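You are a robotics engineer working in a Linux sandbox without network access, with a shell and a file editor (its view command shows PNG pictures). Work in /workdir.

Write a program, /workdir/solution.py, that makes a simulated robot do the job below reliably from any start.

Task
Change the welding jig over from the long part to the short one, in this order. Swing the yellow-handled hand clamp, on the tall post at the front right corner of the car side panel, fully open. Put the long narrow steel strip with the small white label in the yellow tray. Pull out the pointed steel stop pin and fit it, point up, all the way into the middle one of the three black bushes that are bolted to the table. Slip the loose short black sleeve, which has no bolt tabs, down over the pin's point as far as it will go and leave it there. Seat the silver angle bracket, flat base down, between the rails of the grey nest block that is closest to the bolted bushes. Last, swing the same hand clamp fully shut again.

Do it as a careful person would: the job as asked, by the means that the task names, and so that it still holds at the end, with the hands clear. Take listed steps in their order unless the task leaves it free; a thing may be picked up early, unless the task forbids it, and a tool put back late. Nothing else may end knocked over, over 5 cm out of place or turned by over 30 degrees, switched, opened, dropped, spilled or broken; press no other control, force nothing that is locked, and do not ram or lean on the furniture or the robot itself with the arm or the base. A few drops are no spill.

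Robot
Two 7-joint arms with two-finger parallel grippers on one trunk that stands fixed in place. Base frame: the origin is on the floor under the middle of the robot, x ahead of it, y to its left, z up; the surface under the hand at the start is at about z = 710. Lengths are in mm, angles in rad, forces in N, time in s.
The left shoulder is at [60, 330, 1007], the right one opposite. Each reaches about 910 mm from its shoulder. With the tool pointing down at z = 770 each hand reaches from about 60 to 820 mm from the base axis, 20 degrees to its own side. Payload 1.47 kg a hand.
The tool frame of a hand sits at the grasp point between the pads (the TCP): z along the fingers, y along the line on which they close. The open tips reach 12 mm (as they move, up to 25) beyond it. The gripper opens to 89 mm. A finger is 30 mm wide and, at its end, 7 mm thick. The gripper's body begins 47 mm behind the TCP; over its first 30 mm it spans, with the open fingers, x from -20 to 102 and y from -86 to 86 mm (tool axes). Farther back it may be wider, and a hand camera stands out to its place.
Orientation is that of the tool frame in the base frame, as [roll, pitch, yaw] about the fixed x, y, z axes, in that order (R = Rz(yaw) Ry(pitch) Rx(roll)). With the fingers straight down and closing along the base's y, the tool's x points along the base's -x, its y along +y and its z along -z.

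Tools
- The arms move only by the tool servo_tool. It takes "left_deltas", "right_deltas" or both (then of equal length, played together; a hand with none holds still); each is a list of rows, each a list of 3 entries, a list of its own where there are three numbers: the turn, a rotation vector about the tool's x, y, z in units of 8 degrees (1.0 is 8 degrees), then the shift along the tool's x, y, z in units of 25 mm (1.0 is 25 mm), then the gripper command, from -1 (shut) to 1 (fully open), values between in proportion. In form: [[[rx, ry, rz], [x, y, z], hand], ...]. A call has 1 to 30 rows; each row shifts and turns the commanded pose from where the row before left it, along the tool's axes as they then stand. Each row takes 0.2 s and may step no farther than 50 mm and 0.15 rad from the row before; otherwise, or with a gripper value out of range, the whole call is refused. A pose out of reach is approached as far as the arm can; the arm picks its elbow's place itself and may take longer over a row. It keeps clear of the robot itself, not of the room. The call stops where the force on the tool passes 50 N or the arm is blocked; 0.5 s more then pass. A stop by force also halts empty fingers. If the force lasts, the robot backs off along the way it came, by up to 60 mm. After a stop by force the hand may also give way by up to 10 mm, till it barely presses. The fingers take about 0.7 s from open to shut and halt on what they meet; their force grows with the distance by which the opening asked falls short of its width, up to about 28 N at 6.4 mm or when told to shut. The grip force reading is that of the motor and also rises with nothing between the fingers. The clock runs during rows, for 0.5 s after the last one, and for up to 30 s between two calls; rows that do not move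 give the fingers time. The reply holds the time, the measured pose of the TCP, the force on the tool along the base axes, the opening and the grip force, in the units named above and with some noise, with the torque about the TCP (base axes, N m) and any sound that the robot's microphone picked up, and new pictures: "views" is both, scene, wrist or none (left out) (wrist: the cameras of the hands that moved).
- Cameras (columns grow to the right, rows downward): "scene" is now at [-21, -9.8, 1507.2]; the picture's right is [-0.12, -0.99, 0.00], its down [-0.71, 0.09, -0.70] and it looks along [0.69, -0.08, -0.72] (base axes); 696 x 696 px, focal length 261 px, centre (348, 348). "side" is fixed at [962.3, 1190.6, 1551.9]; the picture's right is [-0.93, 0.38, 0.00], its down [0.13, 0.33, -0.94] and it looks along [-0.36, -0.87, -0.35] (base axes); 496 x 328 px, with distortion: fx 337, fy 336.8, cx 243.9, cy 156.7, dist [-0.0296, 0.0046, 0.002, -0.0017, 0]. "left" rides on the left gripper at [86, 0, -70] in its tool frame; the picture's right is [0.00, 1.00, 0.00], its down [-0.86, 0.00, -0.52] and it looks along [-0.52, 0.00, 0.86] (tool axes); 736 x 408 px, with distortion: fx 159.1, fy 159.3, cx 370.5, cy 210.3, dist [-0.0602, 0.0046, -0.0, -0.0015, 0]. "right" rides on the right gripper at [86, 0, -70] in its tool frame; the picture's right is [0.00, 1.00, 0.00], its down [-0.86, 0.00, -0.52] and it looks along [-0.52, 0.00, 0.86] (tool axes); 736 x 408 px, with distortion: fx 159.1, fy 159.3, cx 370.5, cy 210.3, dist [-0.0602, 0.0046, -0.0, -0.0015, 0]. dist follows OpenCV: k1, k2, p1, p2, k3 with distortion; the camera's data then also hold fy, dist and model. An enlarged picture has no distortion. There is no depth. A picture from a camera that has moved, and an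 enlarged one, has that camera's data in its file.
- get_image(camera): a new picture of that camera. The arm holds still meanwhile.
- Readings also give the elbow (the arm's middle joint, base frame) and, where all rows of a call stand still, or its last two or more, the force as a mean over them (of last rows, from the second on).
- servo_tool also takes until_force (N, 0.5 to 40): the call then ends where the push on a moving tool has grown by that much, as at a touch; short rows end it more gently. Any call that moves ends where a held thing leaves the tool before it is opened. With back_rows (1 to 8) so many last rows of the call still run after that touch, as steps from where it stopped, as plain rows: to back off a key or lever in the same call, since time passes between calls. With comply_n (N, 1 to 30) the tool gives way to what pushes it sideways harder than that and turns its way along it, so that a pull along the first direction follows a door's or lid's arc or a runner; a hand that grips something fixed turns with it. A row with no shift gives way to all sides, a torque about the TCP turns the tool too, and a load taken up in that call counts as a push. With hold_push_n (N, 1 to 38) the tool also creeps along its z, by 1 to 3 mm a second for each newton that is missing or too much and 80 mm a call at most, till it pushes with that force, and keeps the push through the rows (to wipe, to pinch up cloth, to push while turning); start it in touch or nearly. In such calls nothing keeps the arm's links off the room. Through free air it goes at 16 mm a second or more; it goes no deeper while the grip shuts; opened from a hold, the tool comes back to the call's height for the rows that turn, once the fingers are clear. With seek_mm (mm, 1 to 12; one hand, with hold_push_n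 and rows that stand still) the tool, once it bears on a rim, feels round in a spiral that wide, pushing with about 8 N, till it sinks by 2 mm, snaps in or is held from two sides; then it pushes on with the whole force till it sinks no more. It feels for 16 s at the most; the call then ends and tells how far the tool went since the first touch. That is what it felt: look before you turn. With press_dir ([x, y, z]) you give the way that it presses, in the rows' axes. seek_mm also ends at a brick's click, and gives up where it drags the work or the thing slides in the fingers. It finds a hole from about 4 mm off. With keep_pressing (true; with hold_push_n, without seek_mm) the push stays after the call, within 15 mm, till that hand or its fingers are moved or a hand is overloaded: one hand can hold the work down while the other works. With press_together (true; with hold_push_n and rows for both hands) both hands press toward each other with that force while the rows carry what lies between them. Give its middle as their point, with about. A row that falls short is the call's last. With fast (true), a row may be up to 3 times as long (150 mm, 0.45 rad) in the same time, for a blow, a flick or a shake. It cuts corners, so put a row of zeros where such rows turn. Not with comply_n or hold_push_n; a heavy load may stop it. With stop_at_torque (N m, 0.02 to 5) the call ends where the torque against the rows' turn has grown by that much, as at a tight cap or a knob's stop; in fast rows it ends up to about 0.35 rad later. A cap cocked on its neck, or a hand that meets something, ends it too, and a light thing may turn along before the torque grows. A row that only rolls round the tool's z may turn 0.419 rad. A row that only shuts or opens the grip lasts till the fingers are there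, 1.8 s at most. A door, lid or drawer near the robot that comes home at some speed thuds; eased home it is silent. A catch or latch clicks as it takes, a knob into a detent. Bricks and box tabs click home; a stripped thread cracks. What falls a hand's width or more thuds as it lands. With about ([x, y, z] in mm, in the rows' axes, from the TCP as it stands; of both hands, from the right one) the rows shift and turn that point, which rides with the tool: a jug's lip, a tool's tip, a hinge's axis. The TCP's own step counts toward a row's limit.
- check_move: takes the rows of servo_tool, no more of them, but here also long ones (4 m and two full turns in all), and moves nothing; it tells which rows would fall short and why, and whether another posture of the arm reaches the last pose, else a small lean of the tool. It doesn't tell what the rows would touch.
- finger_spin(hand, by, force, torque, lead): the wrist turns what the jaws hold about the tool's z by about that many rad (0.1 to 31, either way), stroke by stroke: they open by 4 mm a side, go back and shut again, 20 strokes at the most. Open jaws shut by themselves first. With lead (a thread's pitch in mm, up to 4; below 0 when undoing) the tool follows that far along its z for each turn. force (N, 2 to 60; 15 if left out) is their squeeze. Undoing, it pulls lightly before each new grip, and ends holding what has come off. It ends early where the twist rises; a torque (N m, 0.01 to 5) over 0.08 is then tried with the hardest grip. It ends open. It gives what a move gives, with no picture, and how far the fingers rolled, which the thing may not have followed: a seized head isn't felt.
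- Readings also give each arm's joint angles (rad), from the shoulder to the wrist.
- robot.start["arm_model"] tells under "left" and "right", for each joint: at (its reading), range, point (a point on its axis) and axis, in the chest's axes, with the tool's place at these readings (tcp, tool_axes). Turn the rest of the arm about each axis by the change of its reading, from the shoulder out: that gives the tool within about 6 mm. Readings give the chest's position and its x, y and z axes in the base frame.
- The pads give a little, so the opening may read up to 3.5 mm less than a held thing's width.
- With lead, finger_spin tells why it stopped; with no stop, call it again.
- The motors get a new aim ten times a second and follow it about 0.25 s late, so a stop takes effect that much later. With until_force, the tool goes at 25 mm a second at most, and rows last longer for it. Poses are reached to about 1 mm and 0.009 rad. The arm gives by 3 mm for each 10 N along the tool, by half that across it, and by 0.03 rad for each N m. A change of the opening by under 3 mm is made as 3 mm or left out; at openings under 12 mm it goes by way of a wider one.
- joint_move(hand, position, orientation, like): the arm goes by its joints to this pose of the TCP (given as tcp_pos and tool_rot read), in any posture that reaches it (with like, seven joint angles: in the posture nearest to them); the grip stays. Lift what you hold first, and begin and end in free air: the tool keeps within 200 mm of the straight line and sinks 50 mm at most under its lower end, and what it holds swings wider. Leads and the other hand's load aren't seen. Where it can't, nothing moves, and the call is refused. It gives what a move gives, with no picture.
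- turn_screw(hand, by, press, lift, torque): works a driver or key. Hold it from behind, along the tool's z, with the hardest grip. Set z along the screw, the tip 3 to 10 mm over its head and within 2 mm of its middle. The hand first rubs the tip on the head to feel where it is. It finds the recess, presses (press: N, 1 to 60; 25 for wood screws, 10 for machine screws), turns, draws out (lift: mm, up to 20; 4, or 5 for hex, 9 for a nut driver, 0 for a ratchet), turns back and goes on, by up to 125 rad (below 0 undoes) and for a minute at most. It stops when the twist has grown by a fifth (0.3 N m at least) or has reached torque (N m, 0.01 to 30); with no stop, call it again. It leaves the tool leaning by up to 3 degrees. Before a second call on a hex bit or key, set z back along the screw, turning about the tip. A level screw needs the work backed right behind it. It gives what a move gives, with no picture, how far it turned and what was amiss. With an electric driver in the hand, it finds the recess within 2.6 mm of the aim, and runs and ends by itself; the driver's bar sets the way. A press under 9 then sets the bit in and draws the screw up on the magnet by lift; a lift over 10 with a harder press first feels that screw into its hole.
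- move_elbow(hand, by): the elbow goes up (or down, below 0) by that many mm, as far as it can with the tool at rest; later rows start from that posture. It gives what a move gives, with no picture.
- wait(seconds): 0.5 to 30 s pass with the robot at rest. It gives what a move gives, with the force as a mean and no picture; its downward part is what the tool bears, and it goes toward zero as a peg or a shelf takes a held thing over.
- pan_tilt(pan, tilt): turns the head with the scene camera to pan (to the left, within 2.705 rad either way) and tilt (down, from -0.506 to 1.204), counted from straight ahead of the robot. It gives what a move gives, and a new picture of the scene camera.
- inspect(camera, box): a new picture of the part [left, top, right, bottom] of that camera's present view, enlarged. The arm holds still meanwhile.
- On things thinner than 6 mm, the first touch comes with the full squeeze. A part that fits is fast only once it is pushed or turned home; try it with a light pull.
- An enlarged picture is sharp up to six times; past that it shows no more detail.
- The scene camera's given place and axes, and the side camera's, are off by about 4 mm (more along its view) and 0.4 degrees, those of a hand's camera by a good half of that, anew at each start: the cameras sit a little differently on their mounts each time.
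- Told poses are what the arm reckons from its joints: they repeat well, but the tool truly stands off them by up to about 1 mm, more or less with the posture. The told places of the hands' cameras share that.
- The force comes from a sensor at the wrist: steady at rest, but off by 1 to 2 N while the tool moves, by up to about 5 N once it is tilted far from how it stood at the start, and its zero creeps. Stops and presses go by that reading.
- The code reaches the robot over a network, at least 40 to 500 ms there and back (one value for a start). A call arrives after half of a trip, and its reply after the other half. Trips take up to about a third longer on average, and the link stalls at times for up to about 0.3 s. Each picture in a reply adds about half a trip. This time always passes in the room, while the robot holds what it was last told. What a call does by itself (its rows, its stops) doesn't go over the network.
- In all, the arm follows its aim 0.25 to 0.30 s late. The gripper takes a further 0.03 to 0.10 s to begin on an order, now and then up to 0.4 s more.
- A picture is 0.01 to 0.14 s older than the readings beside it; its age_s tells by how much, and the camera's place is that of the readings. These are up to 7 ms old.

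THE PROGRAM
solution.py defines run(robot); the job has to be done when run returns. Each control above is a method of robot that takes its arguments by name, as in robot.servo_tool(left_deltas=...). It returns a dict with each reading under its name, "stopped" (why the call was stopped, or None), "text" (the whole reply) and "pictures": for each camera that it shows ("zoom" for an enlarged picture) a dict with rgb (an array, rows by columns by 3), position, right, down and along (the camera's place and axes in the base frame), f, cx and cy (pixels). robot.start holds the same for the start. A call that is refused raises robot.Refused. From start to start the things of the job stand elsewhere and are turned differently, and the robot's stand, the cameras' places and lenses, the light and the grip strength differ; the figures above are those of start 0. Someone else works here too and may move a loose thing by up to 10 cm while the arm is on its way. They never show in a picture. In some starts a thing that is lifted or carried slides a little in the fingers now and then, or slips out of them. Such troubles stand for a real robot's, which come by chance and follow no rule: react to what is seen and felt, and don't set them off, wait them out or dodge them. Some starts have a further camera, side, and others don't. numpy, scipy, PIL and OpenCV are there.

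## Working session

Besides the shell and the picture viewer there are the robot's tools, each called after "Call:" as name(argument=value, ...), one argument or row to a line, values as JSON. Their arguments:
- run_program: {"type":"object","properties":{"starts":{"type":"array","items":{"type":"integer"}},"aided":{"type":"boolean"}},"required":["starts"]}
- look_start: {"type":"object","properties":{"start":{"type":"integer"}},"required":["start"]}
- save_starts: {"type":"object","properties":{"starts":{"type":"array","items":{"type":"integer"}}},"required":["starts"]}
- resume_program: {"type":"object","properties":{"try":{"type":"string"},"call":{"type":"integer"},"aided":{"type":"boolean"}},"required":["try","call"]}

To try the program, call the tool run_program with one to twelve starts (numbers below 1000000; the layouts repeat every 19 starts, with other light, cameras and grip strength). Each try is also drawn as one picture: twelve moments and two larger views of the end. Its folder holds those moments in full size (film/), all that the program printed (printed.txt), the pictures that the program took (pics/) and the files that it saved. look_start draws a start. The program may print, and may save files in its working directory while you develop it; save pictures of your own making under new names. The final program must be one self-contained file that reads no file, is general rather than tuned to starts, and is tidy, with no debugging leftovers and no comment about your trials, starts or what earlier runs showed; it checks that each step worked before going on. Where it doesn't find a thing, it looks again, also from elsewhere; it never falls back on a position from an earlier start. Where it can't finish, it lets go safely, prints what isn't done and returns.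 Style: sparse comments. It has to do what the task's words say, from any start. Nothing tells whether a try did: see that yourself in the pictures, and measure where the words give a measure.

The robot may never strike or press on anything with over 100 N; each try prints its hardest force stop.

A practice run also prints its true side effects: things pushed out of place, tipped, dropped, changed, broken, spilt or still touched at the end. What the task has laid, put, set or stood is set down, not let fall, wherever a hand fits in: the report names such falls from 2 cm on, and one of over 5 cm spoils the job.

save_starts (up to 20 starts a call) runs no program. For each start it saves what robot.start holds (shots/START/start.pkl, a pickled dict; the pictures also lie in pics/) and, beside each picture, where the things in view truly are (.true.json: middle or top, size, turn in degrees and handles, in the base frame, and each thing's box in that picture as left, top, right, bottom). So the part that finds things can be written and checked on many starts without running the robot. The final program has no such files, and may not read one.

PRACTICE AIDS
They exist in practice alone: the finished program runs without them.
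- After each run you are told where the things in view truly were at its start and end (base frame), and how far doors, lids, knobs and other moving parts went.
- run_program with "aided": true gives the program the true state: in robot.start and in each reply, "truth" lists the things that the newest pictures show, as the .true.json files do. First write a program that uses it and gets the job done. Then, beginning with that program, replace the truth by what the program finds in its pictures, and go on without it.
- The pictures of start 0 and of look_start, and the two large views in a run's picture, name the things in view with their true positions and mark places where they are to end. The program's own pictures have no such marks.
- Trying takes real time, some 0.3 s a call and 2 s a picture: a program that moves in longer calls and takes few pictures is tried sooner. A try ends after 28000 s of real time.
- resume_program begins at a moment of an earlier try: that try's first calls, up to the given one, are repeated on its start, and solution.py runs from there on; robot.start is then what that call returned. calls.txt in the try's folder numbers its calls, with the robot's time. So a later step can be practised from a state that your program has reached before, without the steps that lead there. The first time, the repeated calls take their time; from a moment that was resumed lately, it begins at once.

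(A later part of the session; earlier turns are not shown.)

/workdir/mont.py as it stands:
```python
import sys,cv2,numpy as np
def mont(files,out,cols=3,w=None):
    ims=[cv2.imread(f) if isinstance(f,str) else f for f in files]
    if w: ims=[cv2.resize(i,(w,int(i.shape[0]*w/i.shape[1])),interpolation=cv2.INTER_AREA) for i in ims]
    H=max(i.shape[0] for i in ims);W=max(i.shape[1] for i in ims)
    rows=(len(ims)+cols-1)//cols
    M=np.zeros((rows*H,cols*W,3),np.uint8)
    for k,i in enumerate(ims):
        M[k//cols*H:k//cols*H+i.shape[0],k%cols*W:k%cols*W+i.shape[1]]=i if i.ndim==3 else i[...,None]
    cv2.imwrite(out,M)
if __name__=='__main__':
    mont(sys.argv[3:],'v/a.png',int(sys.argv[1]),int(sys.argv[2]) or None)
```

Call:
run_program(
  starts=[2,3,4,5,8,12,18,9],
  aided=true,
)

```text
start 2: the program ran to its end; ended at 515 s after 136 calls; force stops 0; side effects: none; picture: runs/016_start2/film.png
truly, at the start (base frame, mm): front right hand clamp middle [773.0, -68.0, 1195.0], turned to -0.0 degrees (shut 0.0, open 75.0); test coupon middle [555.0, 323.0, 760.0], turned -90.0 degrees; pin tray middle [331.0, -234.0, 727.0], turned 166.0 degrees; locating pin middle [530.0, -280.0, 750.0], turned -90.0 degrees; middle pin bush top [530.0, 100.0, 710.0], turned -90.0 degrees; spare bush middle [386.0, 127.0, 725.0], turned -113.0 degrees; gusset bracket middle [401.0, 363.0, 728.0], turned -118.0 degrees; right bracket nest top [550.0, 340.0, 740.0], turned -90.0 degrees
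truly, at the end (base frame, mm): front right hand clamp middle [701.0, -75.0, 1250.0], turned to 75.0 degrees (shut 0.0, open 75.0); test coupon middle [555.0, 323.0, 760.0], turned -90.0 degrees; pin tray middle [331.0, -234.0, 727.0], turned 166.0 degrees; locating pin middle [530.0, -280.0, 750.0], turned -90.0 degrees; middle pin bush top [530.0, 100.0, 710.0], turned -90.0 degrees; spare bush middle [386.0, 127.0, 725.0], turned -113.0 degrees; gusset bracket middle [401.0, 363.0, 728.0], turned -118.0 degrees; right bracket nest top [550.0, 340.0, 740.0], turned -90.0 degrees
truly, parts that move: front right hand clamp turns from 0 (shut) to 75 (open) degrees: -0 at the start, -0 to 75 on the way, 75 at the end
158 Trouble: there is no room to take the strip
211 Trouble: there is no room to take the strip
256 Trouble: there is no room to take the strip
381 Trouble: the strip cannot be made out
509 Trouble: the strip cannot be made out
509 Trouble: there is no room to take the strip
515 Not done: put the strip in the tray
515 Not done: fit the pin into the middle bush
515 Not done: slip the sleeve over the pin
515 Not done: seat the bracket in the nest
515 Not done: shut the hand clamp
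t 515 calls 136 cpu 334

start 3: the program ran to its end; ended at 317 s after 181 calls; force stops 0; side effects: none; picture: runs/016_start3/film.png
truly, at the start (base frame, mm): front right hand clamp middle [773.0, -68.0, 1195.0], turned to -0.0 degrees (shut 0.0, open 75.0); test coupon middle [555.0, 323.0, 760.0], turned -90.0 degrees; pin tray middle [437.0, -78.0, 727.0], turned 83.0 degrees; locating pin middle [530.0, -280.0, 750.0], turned -90.0 degrees; middle pin bush top [530.0, 100.0, 710.0], turned -90.0 degrees; spare bush middle [358.0, 130.0, 725.0], turned -141.0 degrees; gusset bracket middle [363.0, 229.0, 728.0], turned -18.0 degrees; right bracket nest top [550.0, 340.0, 740.0], turned -90.0 degrees
truly, at the end (base frame, mm): front right hand clamp middle [773.0, -68.0, 1195.0], turned to -0.0 degrees (shut 0.0, open 75.0); test coupon middle [437.0, -79.0, 726.0], turned -157.0 degrees; pin tray middle [437.0, -78.0, 727.0], turned 83.0 degrees; locating pin middle [531.0, 100.0, 750.0], turned -45.0 degrees; middle pin bush top [530.0, 100.0, 710.0], turned -90.0 degrees; spare bush middle [531.0, 100.0, 789.0], turned -141.0 degrees; gusset bracket middle [551.0, 339.0, 758.0], turned 90.0 degrees; right bracket nest top [550.0, 340.0, 740.0], turned -90.0 degrees
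truly, parts that move: front right hand clamp turns from 0 (shut) to 75 (open) degrees: -0 at the start, -0 to 75 on the way, -0 at the end; side hand clamp turns from 0 (shut) to 75 (open) degrees: -0 at the start, -0 to -0 on the way, -0 at the end
t 317 calls 181 cpu 62

start 4: the program ran to its end; ended at 279 s after 165 calls; force stops 0; side effects: none; picture: runs/016_start4/film.png
truly, at the start (base frame, mm): front right hand clamp middle [823.0, -118.0, 1195.0], turned to -0.0 degrees (shut 0.0, open 75.0); test coupon middle [605.0, 273.0, 760.0], turned -90.0 degrees; pin tray middle [350.0, -125.0, 727.0], turned -158.0 degrees; locating pin middle [580.0, -330.0, 750.0], turned -90.0 degrees; middle pin bush top [580.0, 50.0, 710.0], turned -90.0 degrees; spare bush middle [450.0, 46.0, 725.0], turned 37.0 degrees; gusset bracket middle [422.0, 133.0, 728.0], turned -150.0 degrees; right bracket nest top [600.0, 290.0, 740.0], turned -90.0 degrees
truly, at the end (base frame, mm): front right hand clamp middle [751.0, -125.0, 1250.0], turned to 74.7 degrees (shut 0.0, open 75.0); test coupon middle [350.0, -126.0, 726.0], turned -98.0 degrees; pin tray middle [350.0, -125.0, 727.0], turned -158.0 degrees; locating pin middle [580.0, -331.0, 750.0], turned -89.0 degrees; middle pin bush top [580.0, 50.0, 710.0], turned -90.0 degrees; spare bush middle [450.0, 46.0, 725.0], turned 37.0 degrees; gusset bracket middle [422.0, 133.0, 728.0], turned -150.0 degrees; right bracket nest top [600.0, 290.0, 740.0], turned -90.0 degrees
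truly, parts that move: front right hand clamp turns from 0 (shut) to 75 (open) degrees: -0 at the start, -0 to 75 on the way, 74.7 at the end
166 Trouble: the fingers missed the pin
188 Trouble: the fingers missed the pin
210 Trouble: the fingers missed the pin
232 Trouble: the fingers missed the pin
253 Trouble: the fingers missed the pin
274 Trouble: the fingers missed the pin
279 Not done: fit the pin into the middle bush
279 Not done: slip the sleeve over the pin
279 Not done: seat the bracket in the nest
279 Not done: shut the hand clamp
t 279 calls 165 cpu 62

start 5: the program ran to its end; ended at 338 s after 186 calls; force stops 0; side effects: none; picture: runs/016_start5/film.png
truly, at the start (base frame, mm): front right hand clamp middle [773.0, -68.0, 1195.0], turned to -0.0 degrees (shut 0.0, open 75.0); test coupon middle [555.0, 323.0, 760.0], turned -90.0 degrees; pin tray middle [312.0, -152.0, 727.0], turned 27.0 degrees; locating pin middle [530.0, -280.0, 750.0], turned -90.0 degrees; middle pin bush top [530.0, 100.0, 710.0], turned -90.0 degrees; spare bush middle [351.0, 33.0, 725.0], turned 29.0 degrees; gusset bracket middle [342.0, 223.0, 728.0], turned -72.0 degrees; right bracket nest top [550.0, 340.0, 740.0], turned -90.0 degrees
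truly, at the end (base frame, mm): front right hand clamp middle [773.0, -68.0, 1195.0], turned to -0.0 degrees (shut 0.0, open 75.0); test coupon middle [311.0, -153.0, 726.0], turned 147.0 degrees; pin tray middle [312.0, -152.0, 727.0], turned 27.0 degrees; locating pin middle [531.0, 100.0, 750.0], turned -45.0 degrees; middle pin bush top [530.0, 100.0, 710.0], turned -90.0 degrees; spare bush middle [531.0, 100.0, 790.0], turned 59.0 degrees; gusset bracket middle [550.0, 340.0, 758.0], turned 90.0 degrees; right bracket nest top [550.0, 340.0, 740.0], turned -90.0 degrees
truly, parts that move: front right hand clamp turns from 0 (shut) to 75 (open) degrees: -0 at the start, -0 to 75 on the way, -0 at the end; side hand clamp turns from 0 (shut) to 75 (open) degrees: -0 at the start, -0 to -0 on the way, -0 at the end
t 338 calls 186 cpu 62

start 8: the program ran to its end; ended at 429 s after 224 calls; force stops 0; side effects: none; picture: runs/016_start8/film.png
truly, at the start (base frame, mm): front right hand clamp middle [773.0, -118.0, 1195.0], turned to -0.0 degrees (shut 0.0, open 75.0); test coupon middle [555.0, 273.0, 760.0], turned -90.0 degrees; pin tray middle [297.0, -322.0, 727.0], turned -7.0 degrees; locating pin middle [530.0, -330.0, 750.0], turned -90.0 degrees; middle pin bush top [530.0, 50.0, 710.0], turned -90.0 degrees; spare bush middle [408.0, -2.0, 725.0], turned 35.0 degrees; gusset bracket middle [404.0, 229.0, 728.0], turned 150.0 degrees; right bracket nest top [550.0, 290.0, 740.0], turned -90.0 degrees
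truly, at the end (base frame, mm): front right hand clamp middle [773.0, -118.0, 1195.0], turned to -0.0 degrees (shut 0.0, open 75.0); test coupon middle [297.0, -322.0, 726.0], turned 112.0 degrees; pin tray middle [297.0, -322.0, 727.0], turned -7.0 degrees; locating pin middle [529.0, 51.0, 750.0], turned -41.0 degrees; middle pin bush top [530.0, 50.0, 710.0], turned -90.0 degrees; spare bush middle [530.0, 51.0, 789.0], turned 46.0 degrees; gusset bracket middle [551.0, 289.0, 758.0], turned 90.0 degrees; right bracket nest top [550.0, 290.0, 740.0], turned -90.0 degrees
truly, parts that move: front right hand clamp turns from 0 (shut) to 75 (open) degrees: -0 at the start, -0 to 75 on the way, -0 at the end; side hand clamp turns from 0 (shut) to 75 (open) degrees: -0 at the start, -0 to -0 on the way, -0 at the end
116 Trouble: it found no way there; nothing moved
t 429 calls 223 cpu 61

start 12: the program ran to its end; ended at 344 s after 182 calls; force stops 0; side effects: none; picture: runs/016_start12/film.png
truly, at the start (base frame, mm): front right hand clamp middle [873.0, -68.0, 1195.0], turned to -0.0 degrees (shut 0.0, open 75.0); test coupon middle [655.0, 323.0, 760.0], turned -90.0 degrees; pin tray middle [428.0, -231.0, 727.0], turned 62.0 degrees; locating pin middle [630.0, -280.0, 750.0], turned -90.0 degrees; middle pin bush top [630.0, 100.0, 710.0], turned -90.0 degrees; spare bush middle [485.0, 66.0, 725.0], turned 105.0 degrees; gusset bracket middle [499.0, 222.0, 728.0], turned -76.0 degrees; right bracket nest top [650.0, 340.0, 740.0], turned -90.0 degrees
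truly, at the end (base frame, mm): front right hand clamp middle [873.0, -68.0, 1195.0], turned to -0.0 degrees (shut 0.0, open 75.0); test coupon middle [427.0, -231.0, 726.0], turned -179.0 degrees; pin tray middle [428.0, -231.0, 727.0], turned 62.0 degrees; locating pin middle [631.0, 99.0, 750.0], turned -59.0 degrees; middle pin bush top [630.0, 100.0, 710.0], turned -90.0 degrees; spare bush middle [631.0, 99.0, 790.0], turned 105.0 degrees; gusset bracket middle [651.0, 340.0, 758.0], turned 90.0 degrees; right bracket nest top [650.0, 340.0, 740.0], turned -90.0 degrees
truly, parts that move: front right hand clamp turns from 0 (shut) to 75 (open) degrees: -0 at the start, -0 to 75 on the way, -0 at the end; side hand clamp turns from 0 (shut) to 75 (open) degrees: -0 at the start, -0 to -0 on the way, -0 at the end
t 344 calls 182 cpu 68

start 18: the program ran to its end; ended at 309 s after 172 calls; force stops 0; side effects: none; picture: runs/016_start18/film.png
truly, at the start (base frame, mm): front right hand clamp middle [773.0, -18.0, 1195.0], turned to -0.0 degrees (shut 0.0, open 75.0); test coupon middle [555.0, 373.0, 760.0], turned -90.0 degrees; pin tray middle [294.0, -202.0, 727.0], turned -85.0 degrees; locating pin middle [530.0, -230.0, 750.0], turned -90.0 degrees; middle pin bush top [530.0, 150.0, 710.0], turned -90.0 degrees; spare bush middle [363.0, 173.0, 725.0], turned -82.0 degrees; gusset bracket middle [380.0, 429.0, 728.0], turned 67.0 degrees; right bracket nest top [550.0, 390.0, 740.0], turned -90.0 degrees
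truly, at the end (base frame, mm): front right hand clamp middle [773.0, -18.0, 1195.0], turned to -0.0 degrees (shut 0.0, open 75.0); test coupon middle [294.0, -202.0, 726.0], turned -175.0 degrees; pin tray middle [294.0, -202.0, 727.0], turned -84.0 degrees; locating pin middle [530.0, 151.0, 750.0], turned -60.0 degrees; middle pin bush top [530.0, 150.0, 710.0], turned -90.0 degrees; spare bush middle [530.0, 150.0, 790.0], turned -76.0 degrees; gusset bracket middle [551.0, 390.0, 758.0], turned 89.0 degrees; right bracket nest top [550.0, 390.0, 740.0], turned -90.0 degrees
truly, parts that move: front right hand clamp turns from 0 (shut) to 75 (open) degrees: -0 at the start, -0 to 75 on the way, -0 at the end; side hand clamp turns from 0 (shut) to 75 (open) degrees: -0 at the start, -0 to -0 on the way, -0 at the end
t 309 calls 172 cpu 63

start 9: the program ran to its end; ended at 322 s after 170 calls; force stops 0; side effects: none; picture: runs/016_start9/film.png
truly, at the start (base frame, mm): front right hand clamp middle [773.0, -68.0, 1195.0], turned to -0.0 degrees (shut 0.0, open 75.0); test coupon middle [555.0, 323.0, 760.0], turned -90.0 degrees; pin tray middle [379.0, -89.0, 727.0], turned -3.0 degrees; locating pin middle [530.0, -280.0, 750.0], turned -90.0 degrees; middle pin bush top [530.0, 100.0, 710.0], turned -90.0 degrees; spare bush middle [368.0, 83.0, 725.0], turned -89.0 degrees; gusset bracket middle [351.0, 327.0, 728.0], turned -180.0 degrees; right bracket nest top [550.0, 340.0, 740.0], turned -90.0 degrees
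truly, at the end (base frame, mm): front right hand clamp middle [773.0, -68.0, 1195.0], turned to -0.0 degrees (shut 0.0, open 75.0); test coupon middle [380.0, -89.0, 726.0], turned -123.0 degrees; pin tray middle [379.0, -89.0, 727.0], turned -3.0 degrees; locating pin middle [530.0, 100.0, 750.0], turned -42.0 degrees; middle pin bush top [530.0, 100.0, 710.0], turned -90.0 degrees; spare bush middle [531.0, 100.0, 789.0], turned -88.0 degrees; gusset bracket middle [551.0, 340.0, 758.0], turned 90.0 degrees; right bracket nest top [550.0, 340.0, 740.0], turned -90.0 degrees
truly, parts that move: front right hand clamp turns from 0 (shut) to 75 (open) degrees: -0 at the start, -0 to 75 on the way, -0 at the end; side hand clamp turns from 0 (shut) to 75 (open) degrees: -0 at the start, -0 to -0 on the way, -0 at the end
t 322 calls 170 cpu 61
```

```bash
cd /workdir; echo S2; head -40 runs/016_start2/log.txt | cut -c1-200; echo S4; grep -n -A14 "plan pin" runs/016_start4/log.txt | head -34 | cut -c1-200; echo S8; head -32 runs/016_start8/log.txt | cut -c1-200
```

```text
S2
   5.2 #2 calib left True [ 86.1  -0.7 -71.3]
  11.3 #4 calib right True [ 84.9  -0.1 -73.1]
  13.3 #9 spot tray 3 True [ 331.3 -234.3  711.6] tilt 0.6 yaw 165.1 err [ 0.2 -0.1  2.3] tilt 0 yaw 166.0 
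  13.3 #9 spot pin 3 True [ 534.1 -282.5  709.2] tilt 0.3 yaw -0.4 err [ 4.  -2.4 -0.8] tilt 0 yaw -90.0 
  13.3 #9 spot sleeve 3 True [389.6 128.9 709.4] tilt 0.5 yaw -0.0 err [ 3.5  1.9 -0.6] tilt 0 yaw -113.0 
  13.3 #9 spot bracket 3 True [570.6 316.5 747.3] tilt 9.7 yaw 104.6 err [171.5 -48.9  37. ] tilt 0 yaw -118.0 
  13.3 #9 spot strip 3 True [520.4 330.2 746.4] tilt 6.3 yaw -89.7 err [-35.8   6.6  -1.8] tilt 10 yaw -90.0 
  50.3 #10 grip right 89 -> 88.8 p [ 349.5 -619.9 1007. ] f [ 0.1  0.1 -0.5] q [-1.5 -0.3  0.6  2.2  0.2  1.2  1.2]
  57.2 #14 clamp 1 [ 700.4  -75.  1173.5] lean 18.5 yaw 5.2 err [-0.6  0.  -1.5] now -0.0 001_clamp
  61.2 #16 handle grasp (145, 88, 112)
  63.7 #18 clamp 2 [ 700.9  -74.4 1172.7] lean 19.1 yaw 5.5 err [-0.1  0.6 -2.3] now -0.0 002_clamp
  69.0 #20 feel 8 False left [ 0.1 -0.5  0.4] f [ 0.3 -0.2 -0.4] tq [-0.2 -0.7  0.4]
  70.7 #21 grip right 0 -> 27.1 p [ 748.1  -69.8 1309.5] f [ 1.   0.3 -0.5] q [-1.9 -0.6  1.9  1.6  0.2 -0.2  0.4]
  83.8 #24 pulled False -59.3 f [ 8.8  5.2 17.7] open 27.1
  85.6 #25 grip right 89 -> 88.8 p [ 573.6  -85.9 1248.4] f [ 0.6  0.3 -0.5] q [-1.3 -0.9  1.6  2.3  0.6 -1.   0.4]
  95.2 #31 clamp 1 [ 700.   -73.3 1173.5] lean -61.1 yaw 5.9 err [-1.   1.7 -1.5] now 75.0 003_clamp
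  96.4 #32 grip right 89 -> 88.8 p [ 349.7 -619.4 1006.5] f [ 0.7  0.2 -0.1] q [-1.5 -0.3  0.6  2.2  0.2  1.2  1.2]
 100.5 #35 handle grasp (145, 88, 112)
 102.9 #37 clamp 1 [ 699.4  -73.1 1174.1] lean -59.4 yaw 6.0 err [-1.6  1.9 -0.9] now 75.0 004_clamp
 108.3 #39 feel 8 False left [0.1 0.1 0.2] f [ 0.6 -0.2 -0.8] tq [-0.3 -1.6  0.3]
 110.0 #40 grip right 0 -> 27.1 p [ 575.1  -85.  1248.1] f [ 0.3  2.6 -0.3] q [-1.3 -0.8  1.6  2.3  0.6 -1.   0.4]
 113.2 #42 pulled False -59.6 f [12.7  6.1 12.7] open 27.1
 115.7 #43 grip right 89 -> 88.8 p [ 575.   -84.3 1247.7] f [ 0.3  0.  -0.2] q [-1.3 -0.8  1.6  2.3  0.6 -1.   0.4]
 124.0 #48 clamp 1 [ 700.1  -72.4 1174.3] lean -60.6 yaw 6.1 err [-0.9  2.6 -0.7] now 75.0 005_clamp
 125.3 #49 grip right 89 -> 88.8 p [ 349.8 -619.9 1007.1] f [ 0.6  0.1 -0.1] q [-1.5 -0.3  0.6  2.2  0.2  1.2  1.2]
 129.2 #52 handle grasp (145, 88, 112)
 131.5 #54 clamp 1 [ 699.1  -73.4 1174.1] lean -56.1 yaw 5.6 err [-1.9  1.6 -0.9] now 75.0 006_clamp
 137.0 #56 feel 8 False left [ 0.2 -0.2 -0.3] f [ 0.4 -0.2 -0.5] tq [-0.3 -1.1  0.1]
 138.6 #57 grip right 0 -> 27.1 p [ 579.   -84.7 1255.2] f [ 0.7  2.  -0.4] q [-1.3 -0.8  1.6  2.3  0.5 -0.9  0.4]
 142.3 #59 pulled True -56.4 f [ 0.8  0.8 -0.6] open 27.1
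 143.8 #60 grip right 89 -> 88.3 p [ 578.1  -84.5 1254.9] f [ 0.5  0.3 -0.4] q [-1.3 -0.8  1.6  2.3  0.6 -0.9  0.4]
 152.2 #65 clamp 1 [ 700.4  -73.1 1174.3] lean -56.5 yaw 5.5 err [-0.6  1.9 -0.7] now 75.0 007_clamp
 152.2 #65 PRINT Done: open the hand clamp
 152.2 #65 plan strip (6.0, 'left', 'w', 2.8, 'lean', 16, 'head', -1, '->', 11, -45)
 158.1 #67 sight strip True [0.49, 0.7] d [ -0.1  -1.2 -18.9] [520.2 329.  727.4] tilt 7.2 yaw -91.0 err [-33.5   6.9 -20.7] tilt 10 yaw -90.0 008_strip
 158.1 #67 plan strip None
 158.1 #67 plan strip None
 158.1 #67 approach TROUBLE there is no room to take the strip
 158.1 #67 PRINT Trouble: there is no room to take the strip
 165.4 #71 spot strip 3 True [505.4 721.1 767.8] tilt 161.1 yaw 99.3 err [-47.4 401.3  -3.5] tilt 10 yaw -90.0 
S4
47: 143.0 #69 plan pin (0.7, 'right', 'w', 18, 'lean', 1, 'head', -1, '->', 0, 30)
48- 154.5 #73 sight pin True [0.87] d [3.3 2.9 1.4] [ 579.4 -330.   710.3] tilt 0.5 yaw 179.3 err [-0.3  0.2  0.3] tilt 0 yaw -90.0 013_pin
49: 154.5 #73 plan pin (0.7, 'right', 'w', 18, 'lean', 0, 'head', -1, '->', 0, 30)
50- 156.9 #76 sight pin True [0.94] d [ 0.1  0.  -0.4] [ 579.5 -329.9  709.9] tilt 0.3 yaw 179.3 err [-0.3  0.2 -0.1] tilt 0 yaw -90.0 014_pin
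51- 160.4 #78 feel 5 False left [-0.7 -0.6 -0. ] f [-0.1  0.   0.4] tq [ 0.  -0.2  0. ]
52- 161.6 #79 feel 5 False left [-0.9 -0.6 -0.3] f [-0.1  0.   0.5] tq [-0.1 -0.2  0. ]
53- 162.9 #80 grip right 0 -> 17.6 p [ 580.8 -329.3  774.5] f [ 0.  -0.3  0.5] q [-0.7  0.6  0.8  2.  -0.6  0.8  0.4]
54- 162.9 #81 sight pin False [0.44, 0.5] d [0. 0. 0.] [ 579.5 -329.9  709.9] tilt 0.3 yaw 179.3 err [-0.3  0.2 -0.1] tilt 0 yaw -90.0 015_pin
55- 162.9 #81 pick TROUBLE the fingers missed the pin
56- 164.8 #82 grip right 40 -> 40.0 p [ 580.7 -329.3  774.5] f [0.  0.  0.5] q [-0.7  0.6  0.8  2.  -0.6  0.8  0.4]
57- 166.1 #83 PRINT Trouble: the fingers missed the pin
58- 171.7 #88 spot pin 3 True [ 576.1 -332.6  708.9] tilt 1.2 yaw 179.3 err [-4.5 -2.  -1.1] tilt 0 yaw -90.0 
59: 171.7 #88 plan pin (0.7, 'right', 'w', 18, 'lean', 1, 'head', -1, '->', 0, 30)
60- 178.4 #91 sight pin True [0.88] d [3.6 2.8 1.8] [ 579.7 -329.8  710.7] tilt 0.5 yaw 179.3 err [0.  0.3 0.7] tilt 0 yaw -90.0 016_pin
61: 178.4 #91 plan pin (0.7, 'right', 'w', 18, 'lean', 1, 'head', -1, '->', 0, 30)
62- 179.8 #93 sight pin True [0.94] d [-0.1  0.2 -0.7] [ 579.6 -329.6  710. ] tilt 0.3 yaw 179.3 err [-0.2  0.5  0. ] tilt 0 yaw -90.0 017_pin
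63- 183.2 #95 feel 5 False left [ 0.3 -0.4 -0. ] f [0.  0.  0.4] tq [0.1 0.  0.1]
64- 184.4 #96 feel 5 False left [ 0.4  0.1 -0.2] f [-0.1  0.   0.3] tq [ 0.  -0.3  0.1]
65- 185.7 #97 grip right 0 -> 17.6 p [ 579.3 -329.7  774.3] f [-0.2 -0.2  0.4] q [-0.7  0.6  0.8  2.  -0.6  0.8  0.5]
66- 185.7 #98 sight pin False [0.49, 0.54] d [0. 0. 0.] [ 579.6 -329.6  710. ] tilt 0.3 yaw 179.3 err [-0.2  0.5  0. ] tilt 0 yaw -90.0 018_pin
67- 185.7 #98 pick TROUBLE the fingers missed the pin
68- 187.3 #99 grip right 40 -> 40.0 p [ 579.3 -329.7  774.2] f [-0.2  0.1  0.3] q [-0.7  0.6  0.8  2.  -0.6  0.8  0.5]
69- 188.5 #100 PRINT Trouble: the fingers missed the pin
70- 194.1 #105 spot pin 3 True [ 576.2 -333.2  708.9] tilt 1.3 yaw 179.3 err [-4.4 -2.6 -1.1] tilt 0 yaw -90.0 
71: 194.1 #105 plan pin (0.7, 'right', 'w', 18, 'lean', 1, 'head', -1, '->', 0, 30)
72- 199.8 #107 sight pin True [0.87] d [3.7 3.  1.5] [ 579.9 -330.2  710.4] tilt 0.5 yaw 179.3 err [ 0.2 -0.1  0.4] tilt 0 yaw -90.0 019_pin
73: 199.8 #107 plan pin (0.7, 'right', 'w', 18, 'lean', 0, 'head', -1, '->', 0, 30)
74- 201.2 #109 sight pin True [0.91] d [-0.3 -0.1 -0.1] [ 579.5 -330.4  710.3] tilt 0.3 yaw 179.3 err [-0.3 -0.2  0.3] tilt 0 yaw -90.0 020_pin
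75- 204.6 #111 feel 5 False left [-0.1  0.1  0.7] f [-0.1 -0.1  0.5] tq [ 0.1 -0.2  0.1]
76- 205.8 #112 feel 5 False left [-0.1 -0.3  0.7] f [-0.2 -0.2  0.5] tq [ 0.3 -0.3  0.1]
77- 207.0 #113 grip right 0 -> 17.6 p [ 580.  -330.2  773.7] f [-0.1  0.2  0.4] q [-0.7  0.6  0.8  2.  -0.6  0.8  0.4]
78- 207.0 #114 sight pin False [0.47, 0.5] d [0. 0. 0.] [ 579.5 -330.4  710.3] tilt 0.3 yaw 179.3 err [-0.3  0.8  0.3] tilt 0 yaw -90.0 021_pin
79- 207.0 #114 pick TROUBLE the fingers missed the pin
80- 208.6 #115 grip right 40 -> 40.0 p [ 580.  -330.3  773.8] f [ 0.  -0.2  0.5] q [-0.7  0.6  0.8  2.  -0.6  0.8  0.4]
S8
   5.1 #2 calib left True [ 84.6  -1.5 -68.5]
  10.9 #4 calib right True [ 84.2   0.5 -71.5]
  12.7 #9 spot tray 3 True [ 303.4 -326.   711.6] tilt 0.5 yaw -6.7 err [ 6.2 -3.9  2.3] tilt 0 yaw -7.0 
  12.7 #9 spot pin 3 True [ 540.4 -335.   709. ] tilt 0.7 yaw 179.8 err [10.1 -4.6 -1. ] tilt 0 yaw -90.0 
  12.7 #9 spot sleeve 3 True [414.   -4.9 709.1] tilt 0.8 yaw 0.0 err [ 5.8 -2.8 -0.9] tilt 0 yaw 35.0 
  12.7 #9 spot bracket 3 True [407.8 226.3 709.8] tilt 0.6 yaw 150.9 err [ 3.8 -3.  -0.2] tilt 0 yaw 150.0 
  12.7 #9 spot strip 3 True [561.7 270.6 744.7] tilt 9.6 yaw -89.9 err [ 6.2 -0.5 -3.5] tilt 10 yaw -90.0 
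  48.2 #10 grip right 89 -> 88.8 p [ 349.6 -620.3 1007. ] f [-0.1  0.2  0.1] q [-1.5 -0.3  0.7  2.2  0.2  1.2  1.2]
  56.2 #15 clamp 1 [ 700.6 -125.1 1172.2] lean 18.5 yaw 5.0 err [-0.4 -0.1 -2.8] now -0.0 001_clamp
  60.2 #17 handle grasp (145, 88, 112)
  62.5 #19 clamp 2 [ 700.3 -125.4 1172.9] lean 18.6 yaw 5.3 err [-0.7 -0.4 -2.1] now -0.0 002_clamp
  67.7 #21 feel 8 False left [ 0.7 -0.8 -1.1] f [ 0.8 -0.1  0.2] tq [0.3 0.2 0.3]
  69.3 #22 grip right 0 -> 27.3 p [ 745.6 -120.9 1310.7] f [0.8 0.3 0.1] q [-1.9 -0.5  1.9  1.6 -0.2 -0.2  0.7]
  82.1 #25 pulled False -59.6 f [ 3.1  2.2 14.8] open 27.3
  84.2 #26 grip right 89 -> 88.8 p [ 571.1 -136.8 1249. ] f [ 0.6  0.1 -0.1] q [-1.4 -1.   1.4  2.4  0.4 -1.   0.8]
  92.3 #31 clamp 1 [ 700.6 -125.  1174. ] lean -55.9 yaw 5.2 err [-0.4 -0.  -1. ] now 75.0 003_clamp
  93.5 #32 grip right 89 -> 88.8 p [ 349.6 -620.  1007.1] f [-0.1 -0.1  0.1] q [-1.5 -0.3  0.6  2.2  0.2  1.2  1.2]
  97.3 #35 handle grasp (145, 88, 112)
  99.6 #37 clamp 1 [ 698.5 -126.  1174. ] lean -55.5 yaw 4.9 err [-2.5 -1.  -1. ] now 75.0 004_clamp
 104.6 #39 feel 8 False left [0.3 0.1 1. ] f [ 0.7 -0.1 -0.2] tq [ 0.1 -0.4  0.1]
 106.2 #40 grip right 0 -> 27.3 p [ 579.  -135.7 1255.5] f [ 0.6  1.6 -0.2] q [-1.3 -0.9  1.4  2.4  0.3 -0.9  0.7]
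 109.7 #42 pulled True -56.2 f [-0.6  0.8 -0.2] open 27.3
 111.1 #43 grip right 89 -> 88.8 p [ 578.6 -136.6 1255.1] f [ 0.7  0.  -0.3] q [-1.3 -0.9  1.4  2.4  0.3 -1.   0.7]
 116.4 #47 PRINT Trouble: it found no way there; nothing moved
 126.9 #51 grip right 89 -> 88.8 p [ 350.7 -619.8 1007.4] f [-0.3 -0.1  0.1] q [-0.2 -0.3 -0.6  2.2 -0.1  1.2  1.5]
 132.1 #54 handle grasp (145, 88, 112)
 134.4 #56 clamp 1 [ 699.3 -125.8 1173.5] lean -55.6 yaw 4.9 err [-1.7 -0.8 -1.5] now 74.9 005_clamp
 139.5 #58 feel 8 False left [-0.4  0.4  0.3] f [ 0.5 -0.5 -0.2] tq [-0.2 -0.4  0.6]
 141.1 #59 grip right 0 -> 27.3 p [ 580.  -135.6 1255.2] f [0.6 2.1 0.2] q [-1.3 -0.8  1.5  2.4  0.4 -1.   0.5]
 144.6 #61 pulled True -56.0 f [ 1.1  2.6 -0.2] open 27.3
 146.2 #62 grip right 89 -> 88.8 p [ 578.8 -136.4 1254.4] f [ 0.9 -0.2 -0.1] q [-1.3 -0.8  1.5  2.4  0.4 -1.   0.6]
 155.5 #68 clamp 1 [ 696.3 -125.8 1174.8] lean -57.2 yaw 5.2 err [-4.7 -0.8 -0.2] now 75.0 006_clamp
```

```bash
cd /workdir && for s in 2 3 4 5 8 9 12 18; do echo "S$s"; grep -E "clamp [0-9]|pulled|heard|STOP" runs/016_start$s/log.txt | cut -c1-130 | awk '{$1="";print}' | tail -8; done
```

```text
S2
 #24 pulled False -59.3 f [ 8.8 5.2 17.7] open 27.1
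 #31 clamp 1 [ 700. -73.3 1173.5] lean -61.1 yaw 5.9 err [-1. 1.7 -1.5] now 75.0 003_clamp
 #37 clamp 1 [ 699.4 -73.1 1174.1] lean -59.4 yaw 6.0 err [-1.6 1.9 -0.9] now 75.0 004_clamp
 #42 pulled False -59.6 f [12.7 6.1 12.7] open 27.1
 #48 clamp 1 [ 700.1 -72.4 1174.3] lean -60.6 yaw 6.1 err [-0.9 2.6 -0.7] now 75.0 005_clamp
 #54 clamp 1 [ 699.1 -73.4 1174.1] lean -56.1 yaw 5.6 err [-1.9 1.6 -0.9] now 75.0 006_clamp
 #59 pulled True -56.4 f [ 0.8 0.8 -0.6] open 27.1
 #65 clamp 1 [ 700.4 -73.1 1174.3] lean -56.5 yaw 5.5 err [-0.6 1.9 -0.7] now 75.0 007_clamp
S3
 #47 clamp 1 [ 700.1 -75.1 1175.2] lean -56.3 yaw 5.2 err [-0.9 -0.1 0.2] now 75.0 005_clamp
 #152 clamp 1 [ 700.7 -74.3 1175.3] lean -55.9 yaw 5.3 err [-0.3 0.7 0.3] now 75.0 029_clamp
 #158 > heard: click
 #158 pulled False 22.6 f [-17.3 -5. 2.5] open 27.4
 #164 clamp 1 [ 700.4 -74.7 1174.6] lean 18.1 yaw 5.4 err [-0.6 0.3 -0.4] now -0.0 030_clamp
 #170 clamp 1 [ 701. -74.8 1174.3] lean 18.1 yaw 5.2 err [-0. 0.2 -0.7] now -0.0 031_clamp
 #175 pulled True 18.3 f [-2.7 -0.4 0.2] open 27.4
 #181 clamp 1 [ 700.7 -75.1 1174.3] lean 18.2 yaw 5.4 err [-0.3 -0.1 -0.7] now -0.0 032_clamp
S4
 #14 clamp 1 [ 751.5 -125.4 1174.2] lean 18.7 yaw 5.0 err [ 0.5 -0.4 -0.8] now -0.0 001_clamp
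 #18 clamp 2 [ 752. -124.5 1172.9] lean 18.8 yaw 5.1 err [ 1. 0.5 -2.1] now -0.0 002_clamp
 #24 pulled False -60.2 f [-3.7 3.1 15.5] open 27.3
 #30 clamp 1 [ 749.3 -124.6 1174. ] lean -56.0 yaw 5.0 err [-1.7 0.4 -1. ] now 75.0 003_clamp
 #36 clamp 1 [ 749.4 -125. 1174.5] lean -55.4 yaw 4.8 err [-1.6 -0. -0.5] now 75.0 004_clamp
 #41 pulled True -55.6 f [0. 1.4 1. ] open 27.3
 #46 clamp 1 [ 749.5 -124.8 1174.1] lean -55.1 yaw 4.8 err [-1.5 0.2 -0.9] now 74.7 005_clamp
S5
 #47 clamp 1 [ 700.1 -75.1 1173.5] lean -55.1 yaw 4.9 err [-0.9 -0.1 -1.5] now 75.0 005_clamp
 #158 clamp 1 [ 699.6 -75. 1173.4] lean -55.4 yaw 5.0 err [-1.4 0. -1.6] now 75.0 031_clamp
 #164 > heard: click
 #164 pulled False 22.4 f [-13.9 0.5 8.4] open 27.2
 #170 clamp 1 [ 700.1 -75. 1173.7] lean 18.5 yaw 5.2 err [-0.9 0. -1.3] now -0.0 032_clamp
 #176 clamp 1 [ 699.6 -74.7 1174.1] lean 18.6 yaw 5.3 err [-1.4 0.3 -0.9] now -0.0 033_clamp
 #181 pulled True 19.0 f [-0.6 0. 2.6] open 27.2
 #186 clamp 1 [ 699.6 -74.7 1174.2] lean 18.5 yaw 5.5 err [-1.4 0.3 -0.8] now -0.0 034_clamp
S8
 #183 pulled False 22.7 f [-15.2 -0.1 3.8] open 27.3
 #189 clamp 1 [ 699.7 -125.3 1173.7] lean 18.7 yaw 5.4 err [-1.3 -0.3 -1.3] now -0.0 034_clamp
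 #195 clamp 1 [ 700. -125.4 1173.7] lean 18.4 yaw 5.4 err [-1. -0.4 -1.3] now -0.0 035_clamp
 #200 pulled False 22.3 f [-17.8 -2.1 3.6] open 27.3
 #206 clamp 1 [ 700.2 -125.5 1173.6] lean 18.4 yaw 5.7 err [-0.8 -0.5 -1.4] now -0.0 036_clamp
 #212 clamp 1 [ 700.7 -125.1 1173.2] lean 18.3 yaw 5.5 err [-0.3 -0.1 -1.8] now -0.0 037_clamp
 #217 pulled True 19.2 f [-1.1 -0.1 1.2] open 27.3
 #223 clamp 1 [ 700.1 -125.4 1172.9] lean 18.5 yaw 5.6 err [-0.9 -0.4 -2.1] now -0.0 038_clamp
S9
 #47 clamp 1 [ 700. -75.5 1174.8] lean -55.8 yaw 4.9 err [-1. -0.5 -0.2] now 74.8 005_clamp
 #140 clamp 1 [ 700.3 -76.3 1174.3] lean -55.7 yaw 4.9 err [-0.7 -1.3 -0.7] now 74.8 028_clamp
 #146 > heard: click
 #146 pulled False 22.6 f [-18.9 -1. 2. ] open 27.2
 #152 clamp 1 [ 700.1 -75.8 1174.7] lean 18.4 yaw 5.1 err [-0.9 -0.8 -0.3] now -0.0 029_clamp
 #158 clamp 1 [ 700.1 -75.2 1175.1] lean 18.1 yaw 5.1 err [-0.9 -0.2 0.1] now -0.0 030_clamp
 #164 pulled True 19.6 f [-0.9 0. 1.9] open 27.2
 #170 clamp 1 [ 700.4 -75.7 1174.5] lean 18.1 yaw 5.2 err [-0.6 -0.7 -0.5] now -0.0 031_clamp
S12
 #47 clamp 1 [ 799.2 -76.7 1174.7] lean -55.4 yaw 4.5 err [-1.8 -1.7 -0.3] now 75.0 005_clamp
 #153 clamp 1 [ 800. -76.8 1174.5] lean -55.5 yaw 4.5 err [-1. -1.8 -0.5] now 75.0 029_clamp
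 #159 > heard: click
 #159 pulled False 23.1 f [-5. 2.2 4.4] open 27.2
 #165 clamp 1 [ 799.9 -75.4 1174.1] lean 19.0 yaw 4.9 err [-1.1 -0.4 -0.9] now -0.0 030_clamp
 #171 clamp 1 [ 799.7 -75. 1174.4] lean 19.2 yaw 5.0 err [-1.3 -0. -0.6] now -0.0 031_clamp
 #176 pulled True 19.2 f [ 0.6 -2.4 3.8] open 27.2
 #182 clamp 1 [ 799.9 -75.7 1174. ] lean 19.3 yaw 4.9 err [-1.1 -0.7 -1. ] now -0.0 032_clamp
S18
 #47 clamp 1 [ 699.4 -24.9 1174.7] lean -56.2 yaw 5.3 err [-1.6 0.1 -0.3] now 75.0 005_clamp
 #143 clamp 1 [ 699.4 -24.7 1175.2] lean -56.1 yaw 5.3 err [-1.6 0.3 0.2] now 75.0 029_clamp
 #149 > heard: click
 #149 pulled False 22.2 f [-18.5 -8. 3.5] open 27.3
 #155 clamp 1 [ 700.8 -25.4 1174.2] lean 18.3 yaw 5.5 err [-0.2 -0.4 -0.8] now -0.0 030_clamp
 #161 clamp 1 [ 700.6 -25.2 1174. ] lean 18.3 yaw 5.5 err [-0.4 -0.2 -1. ] now -0.0 031_clamp
 #166 pulled True 18.6 f [-2.2 -3.8 -0.5] open 27.3
 #172 clamp 1 [ 701.2 -25.2 1173.6] lean 18.2 yaw 5.6 err [ 0.2 -0.2 -1.4] now -0.0 032_clamp
```

```bash
cd /workdir && ls runs/016_start2/pics | head -30; python3 mont.py 3 520 runs/016_start2/003_clamp.jpg runs/016_start2/008_strip.jpg runs/016_start4/015_pin.jpg
```

```text
000_left.json
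000_left.png
000_right.json
000_right.png
000_scene.json
000_scene.png
000_side.json
000_side.png
003_zoom.json
003_zoom.png
006_zoom.json
006_zoom.png
007_scene.json
007_scene.png
008_zoom.json
008_zoom.png
009_zoom.json
009_zoom.png
010_zoom.json
010_zoom.png
012_zoom.json
012_zoom.png
019_zoom.json
019_zoom.png
024_zoom.json
024_zoom.png
037_zoom.json
037_zoom.png
049_zoom.json
049_zoom.png
```

View /workdir/v/a.png

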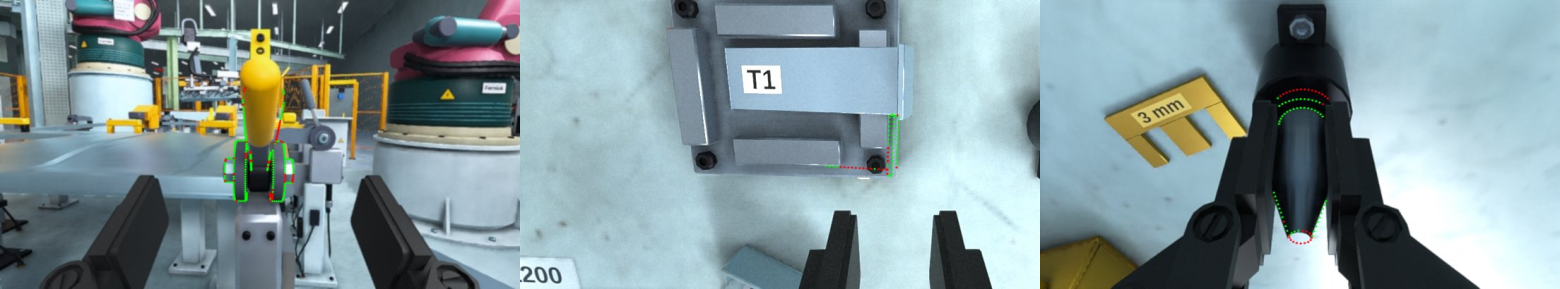

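```bash
cd /workdir && python3 mont.py 2 700 runs/016_start2/pics/009_zoom.png runs/016_start2/pics/012_zoom.png; cat runs/016_start2/calls.txt | head -14 | cut -c1-150
```

```text
1 5.2 s joint_move
2 5.5 s inspect
3 11.3 s joint_move
4 11.7 s inspect
5 13.3 s pan_tilt
6 13.8 s inspect
7 18.0 s inspect
8 18.6 s inspect
9 19.1 s inspect
10 50.3 s servo_tool
11 51.4 s joint_move
12 54.1 s joint_move
13 57.2 s servo_tool
14 57.6 s inspect
```

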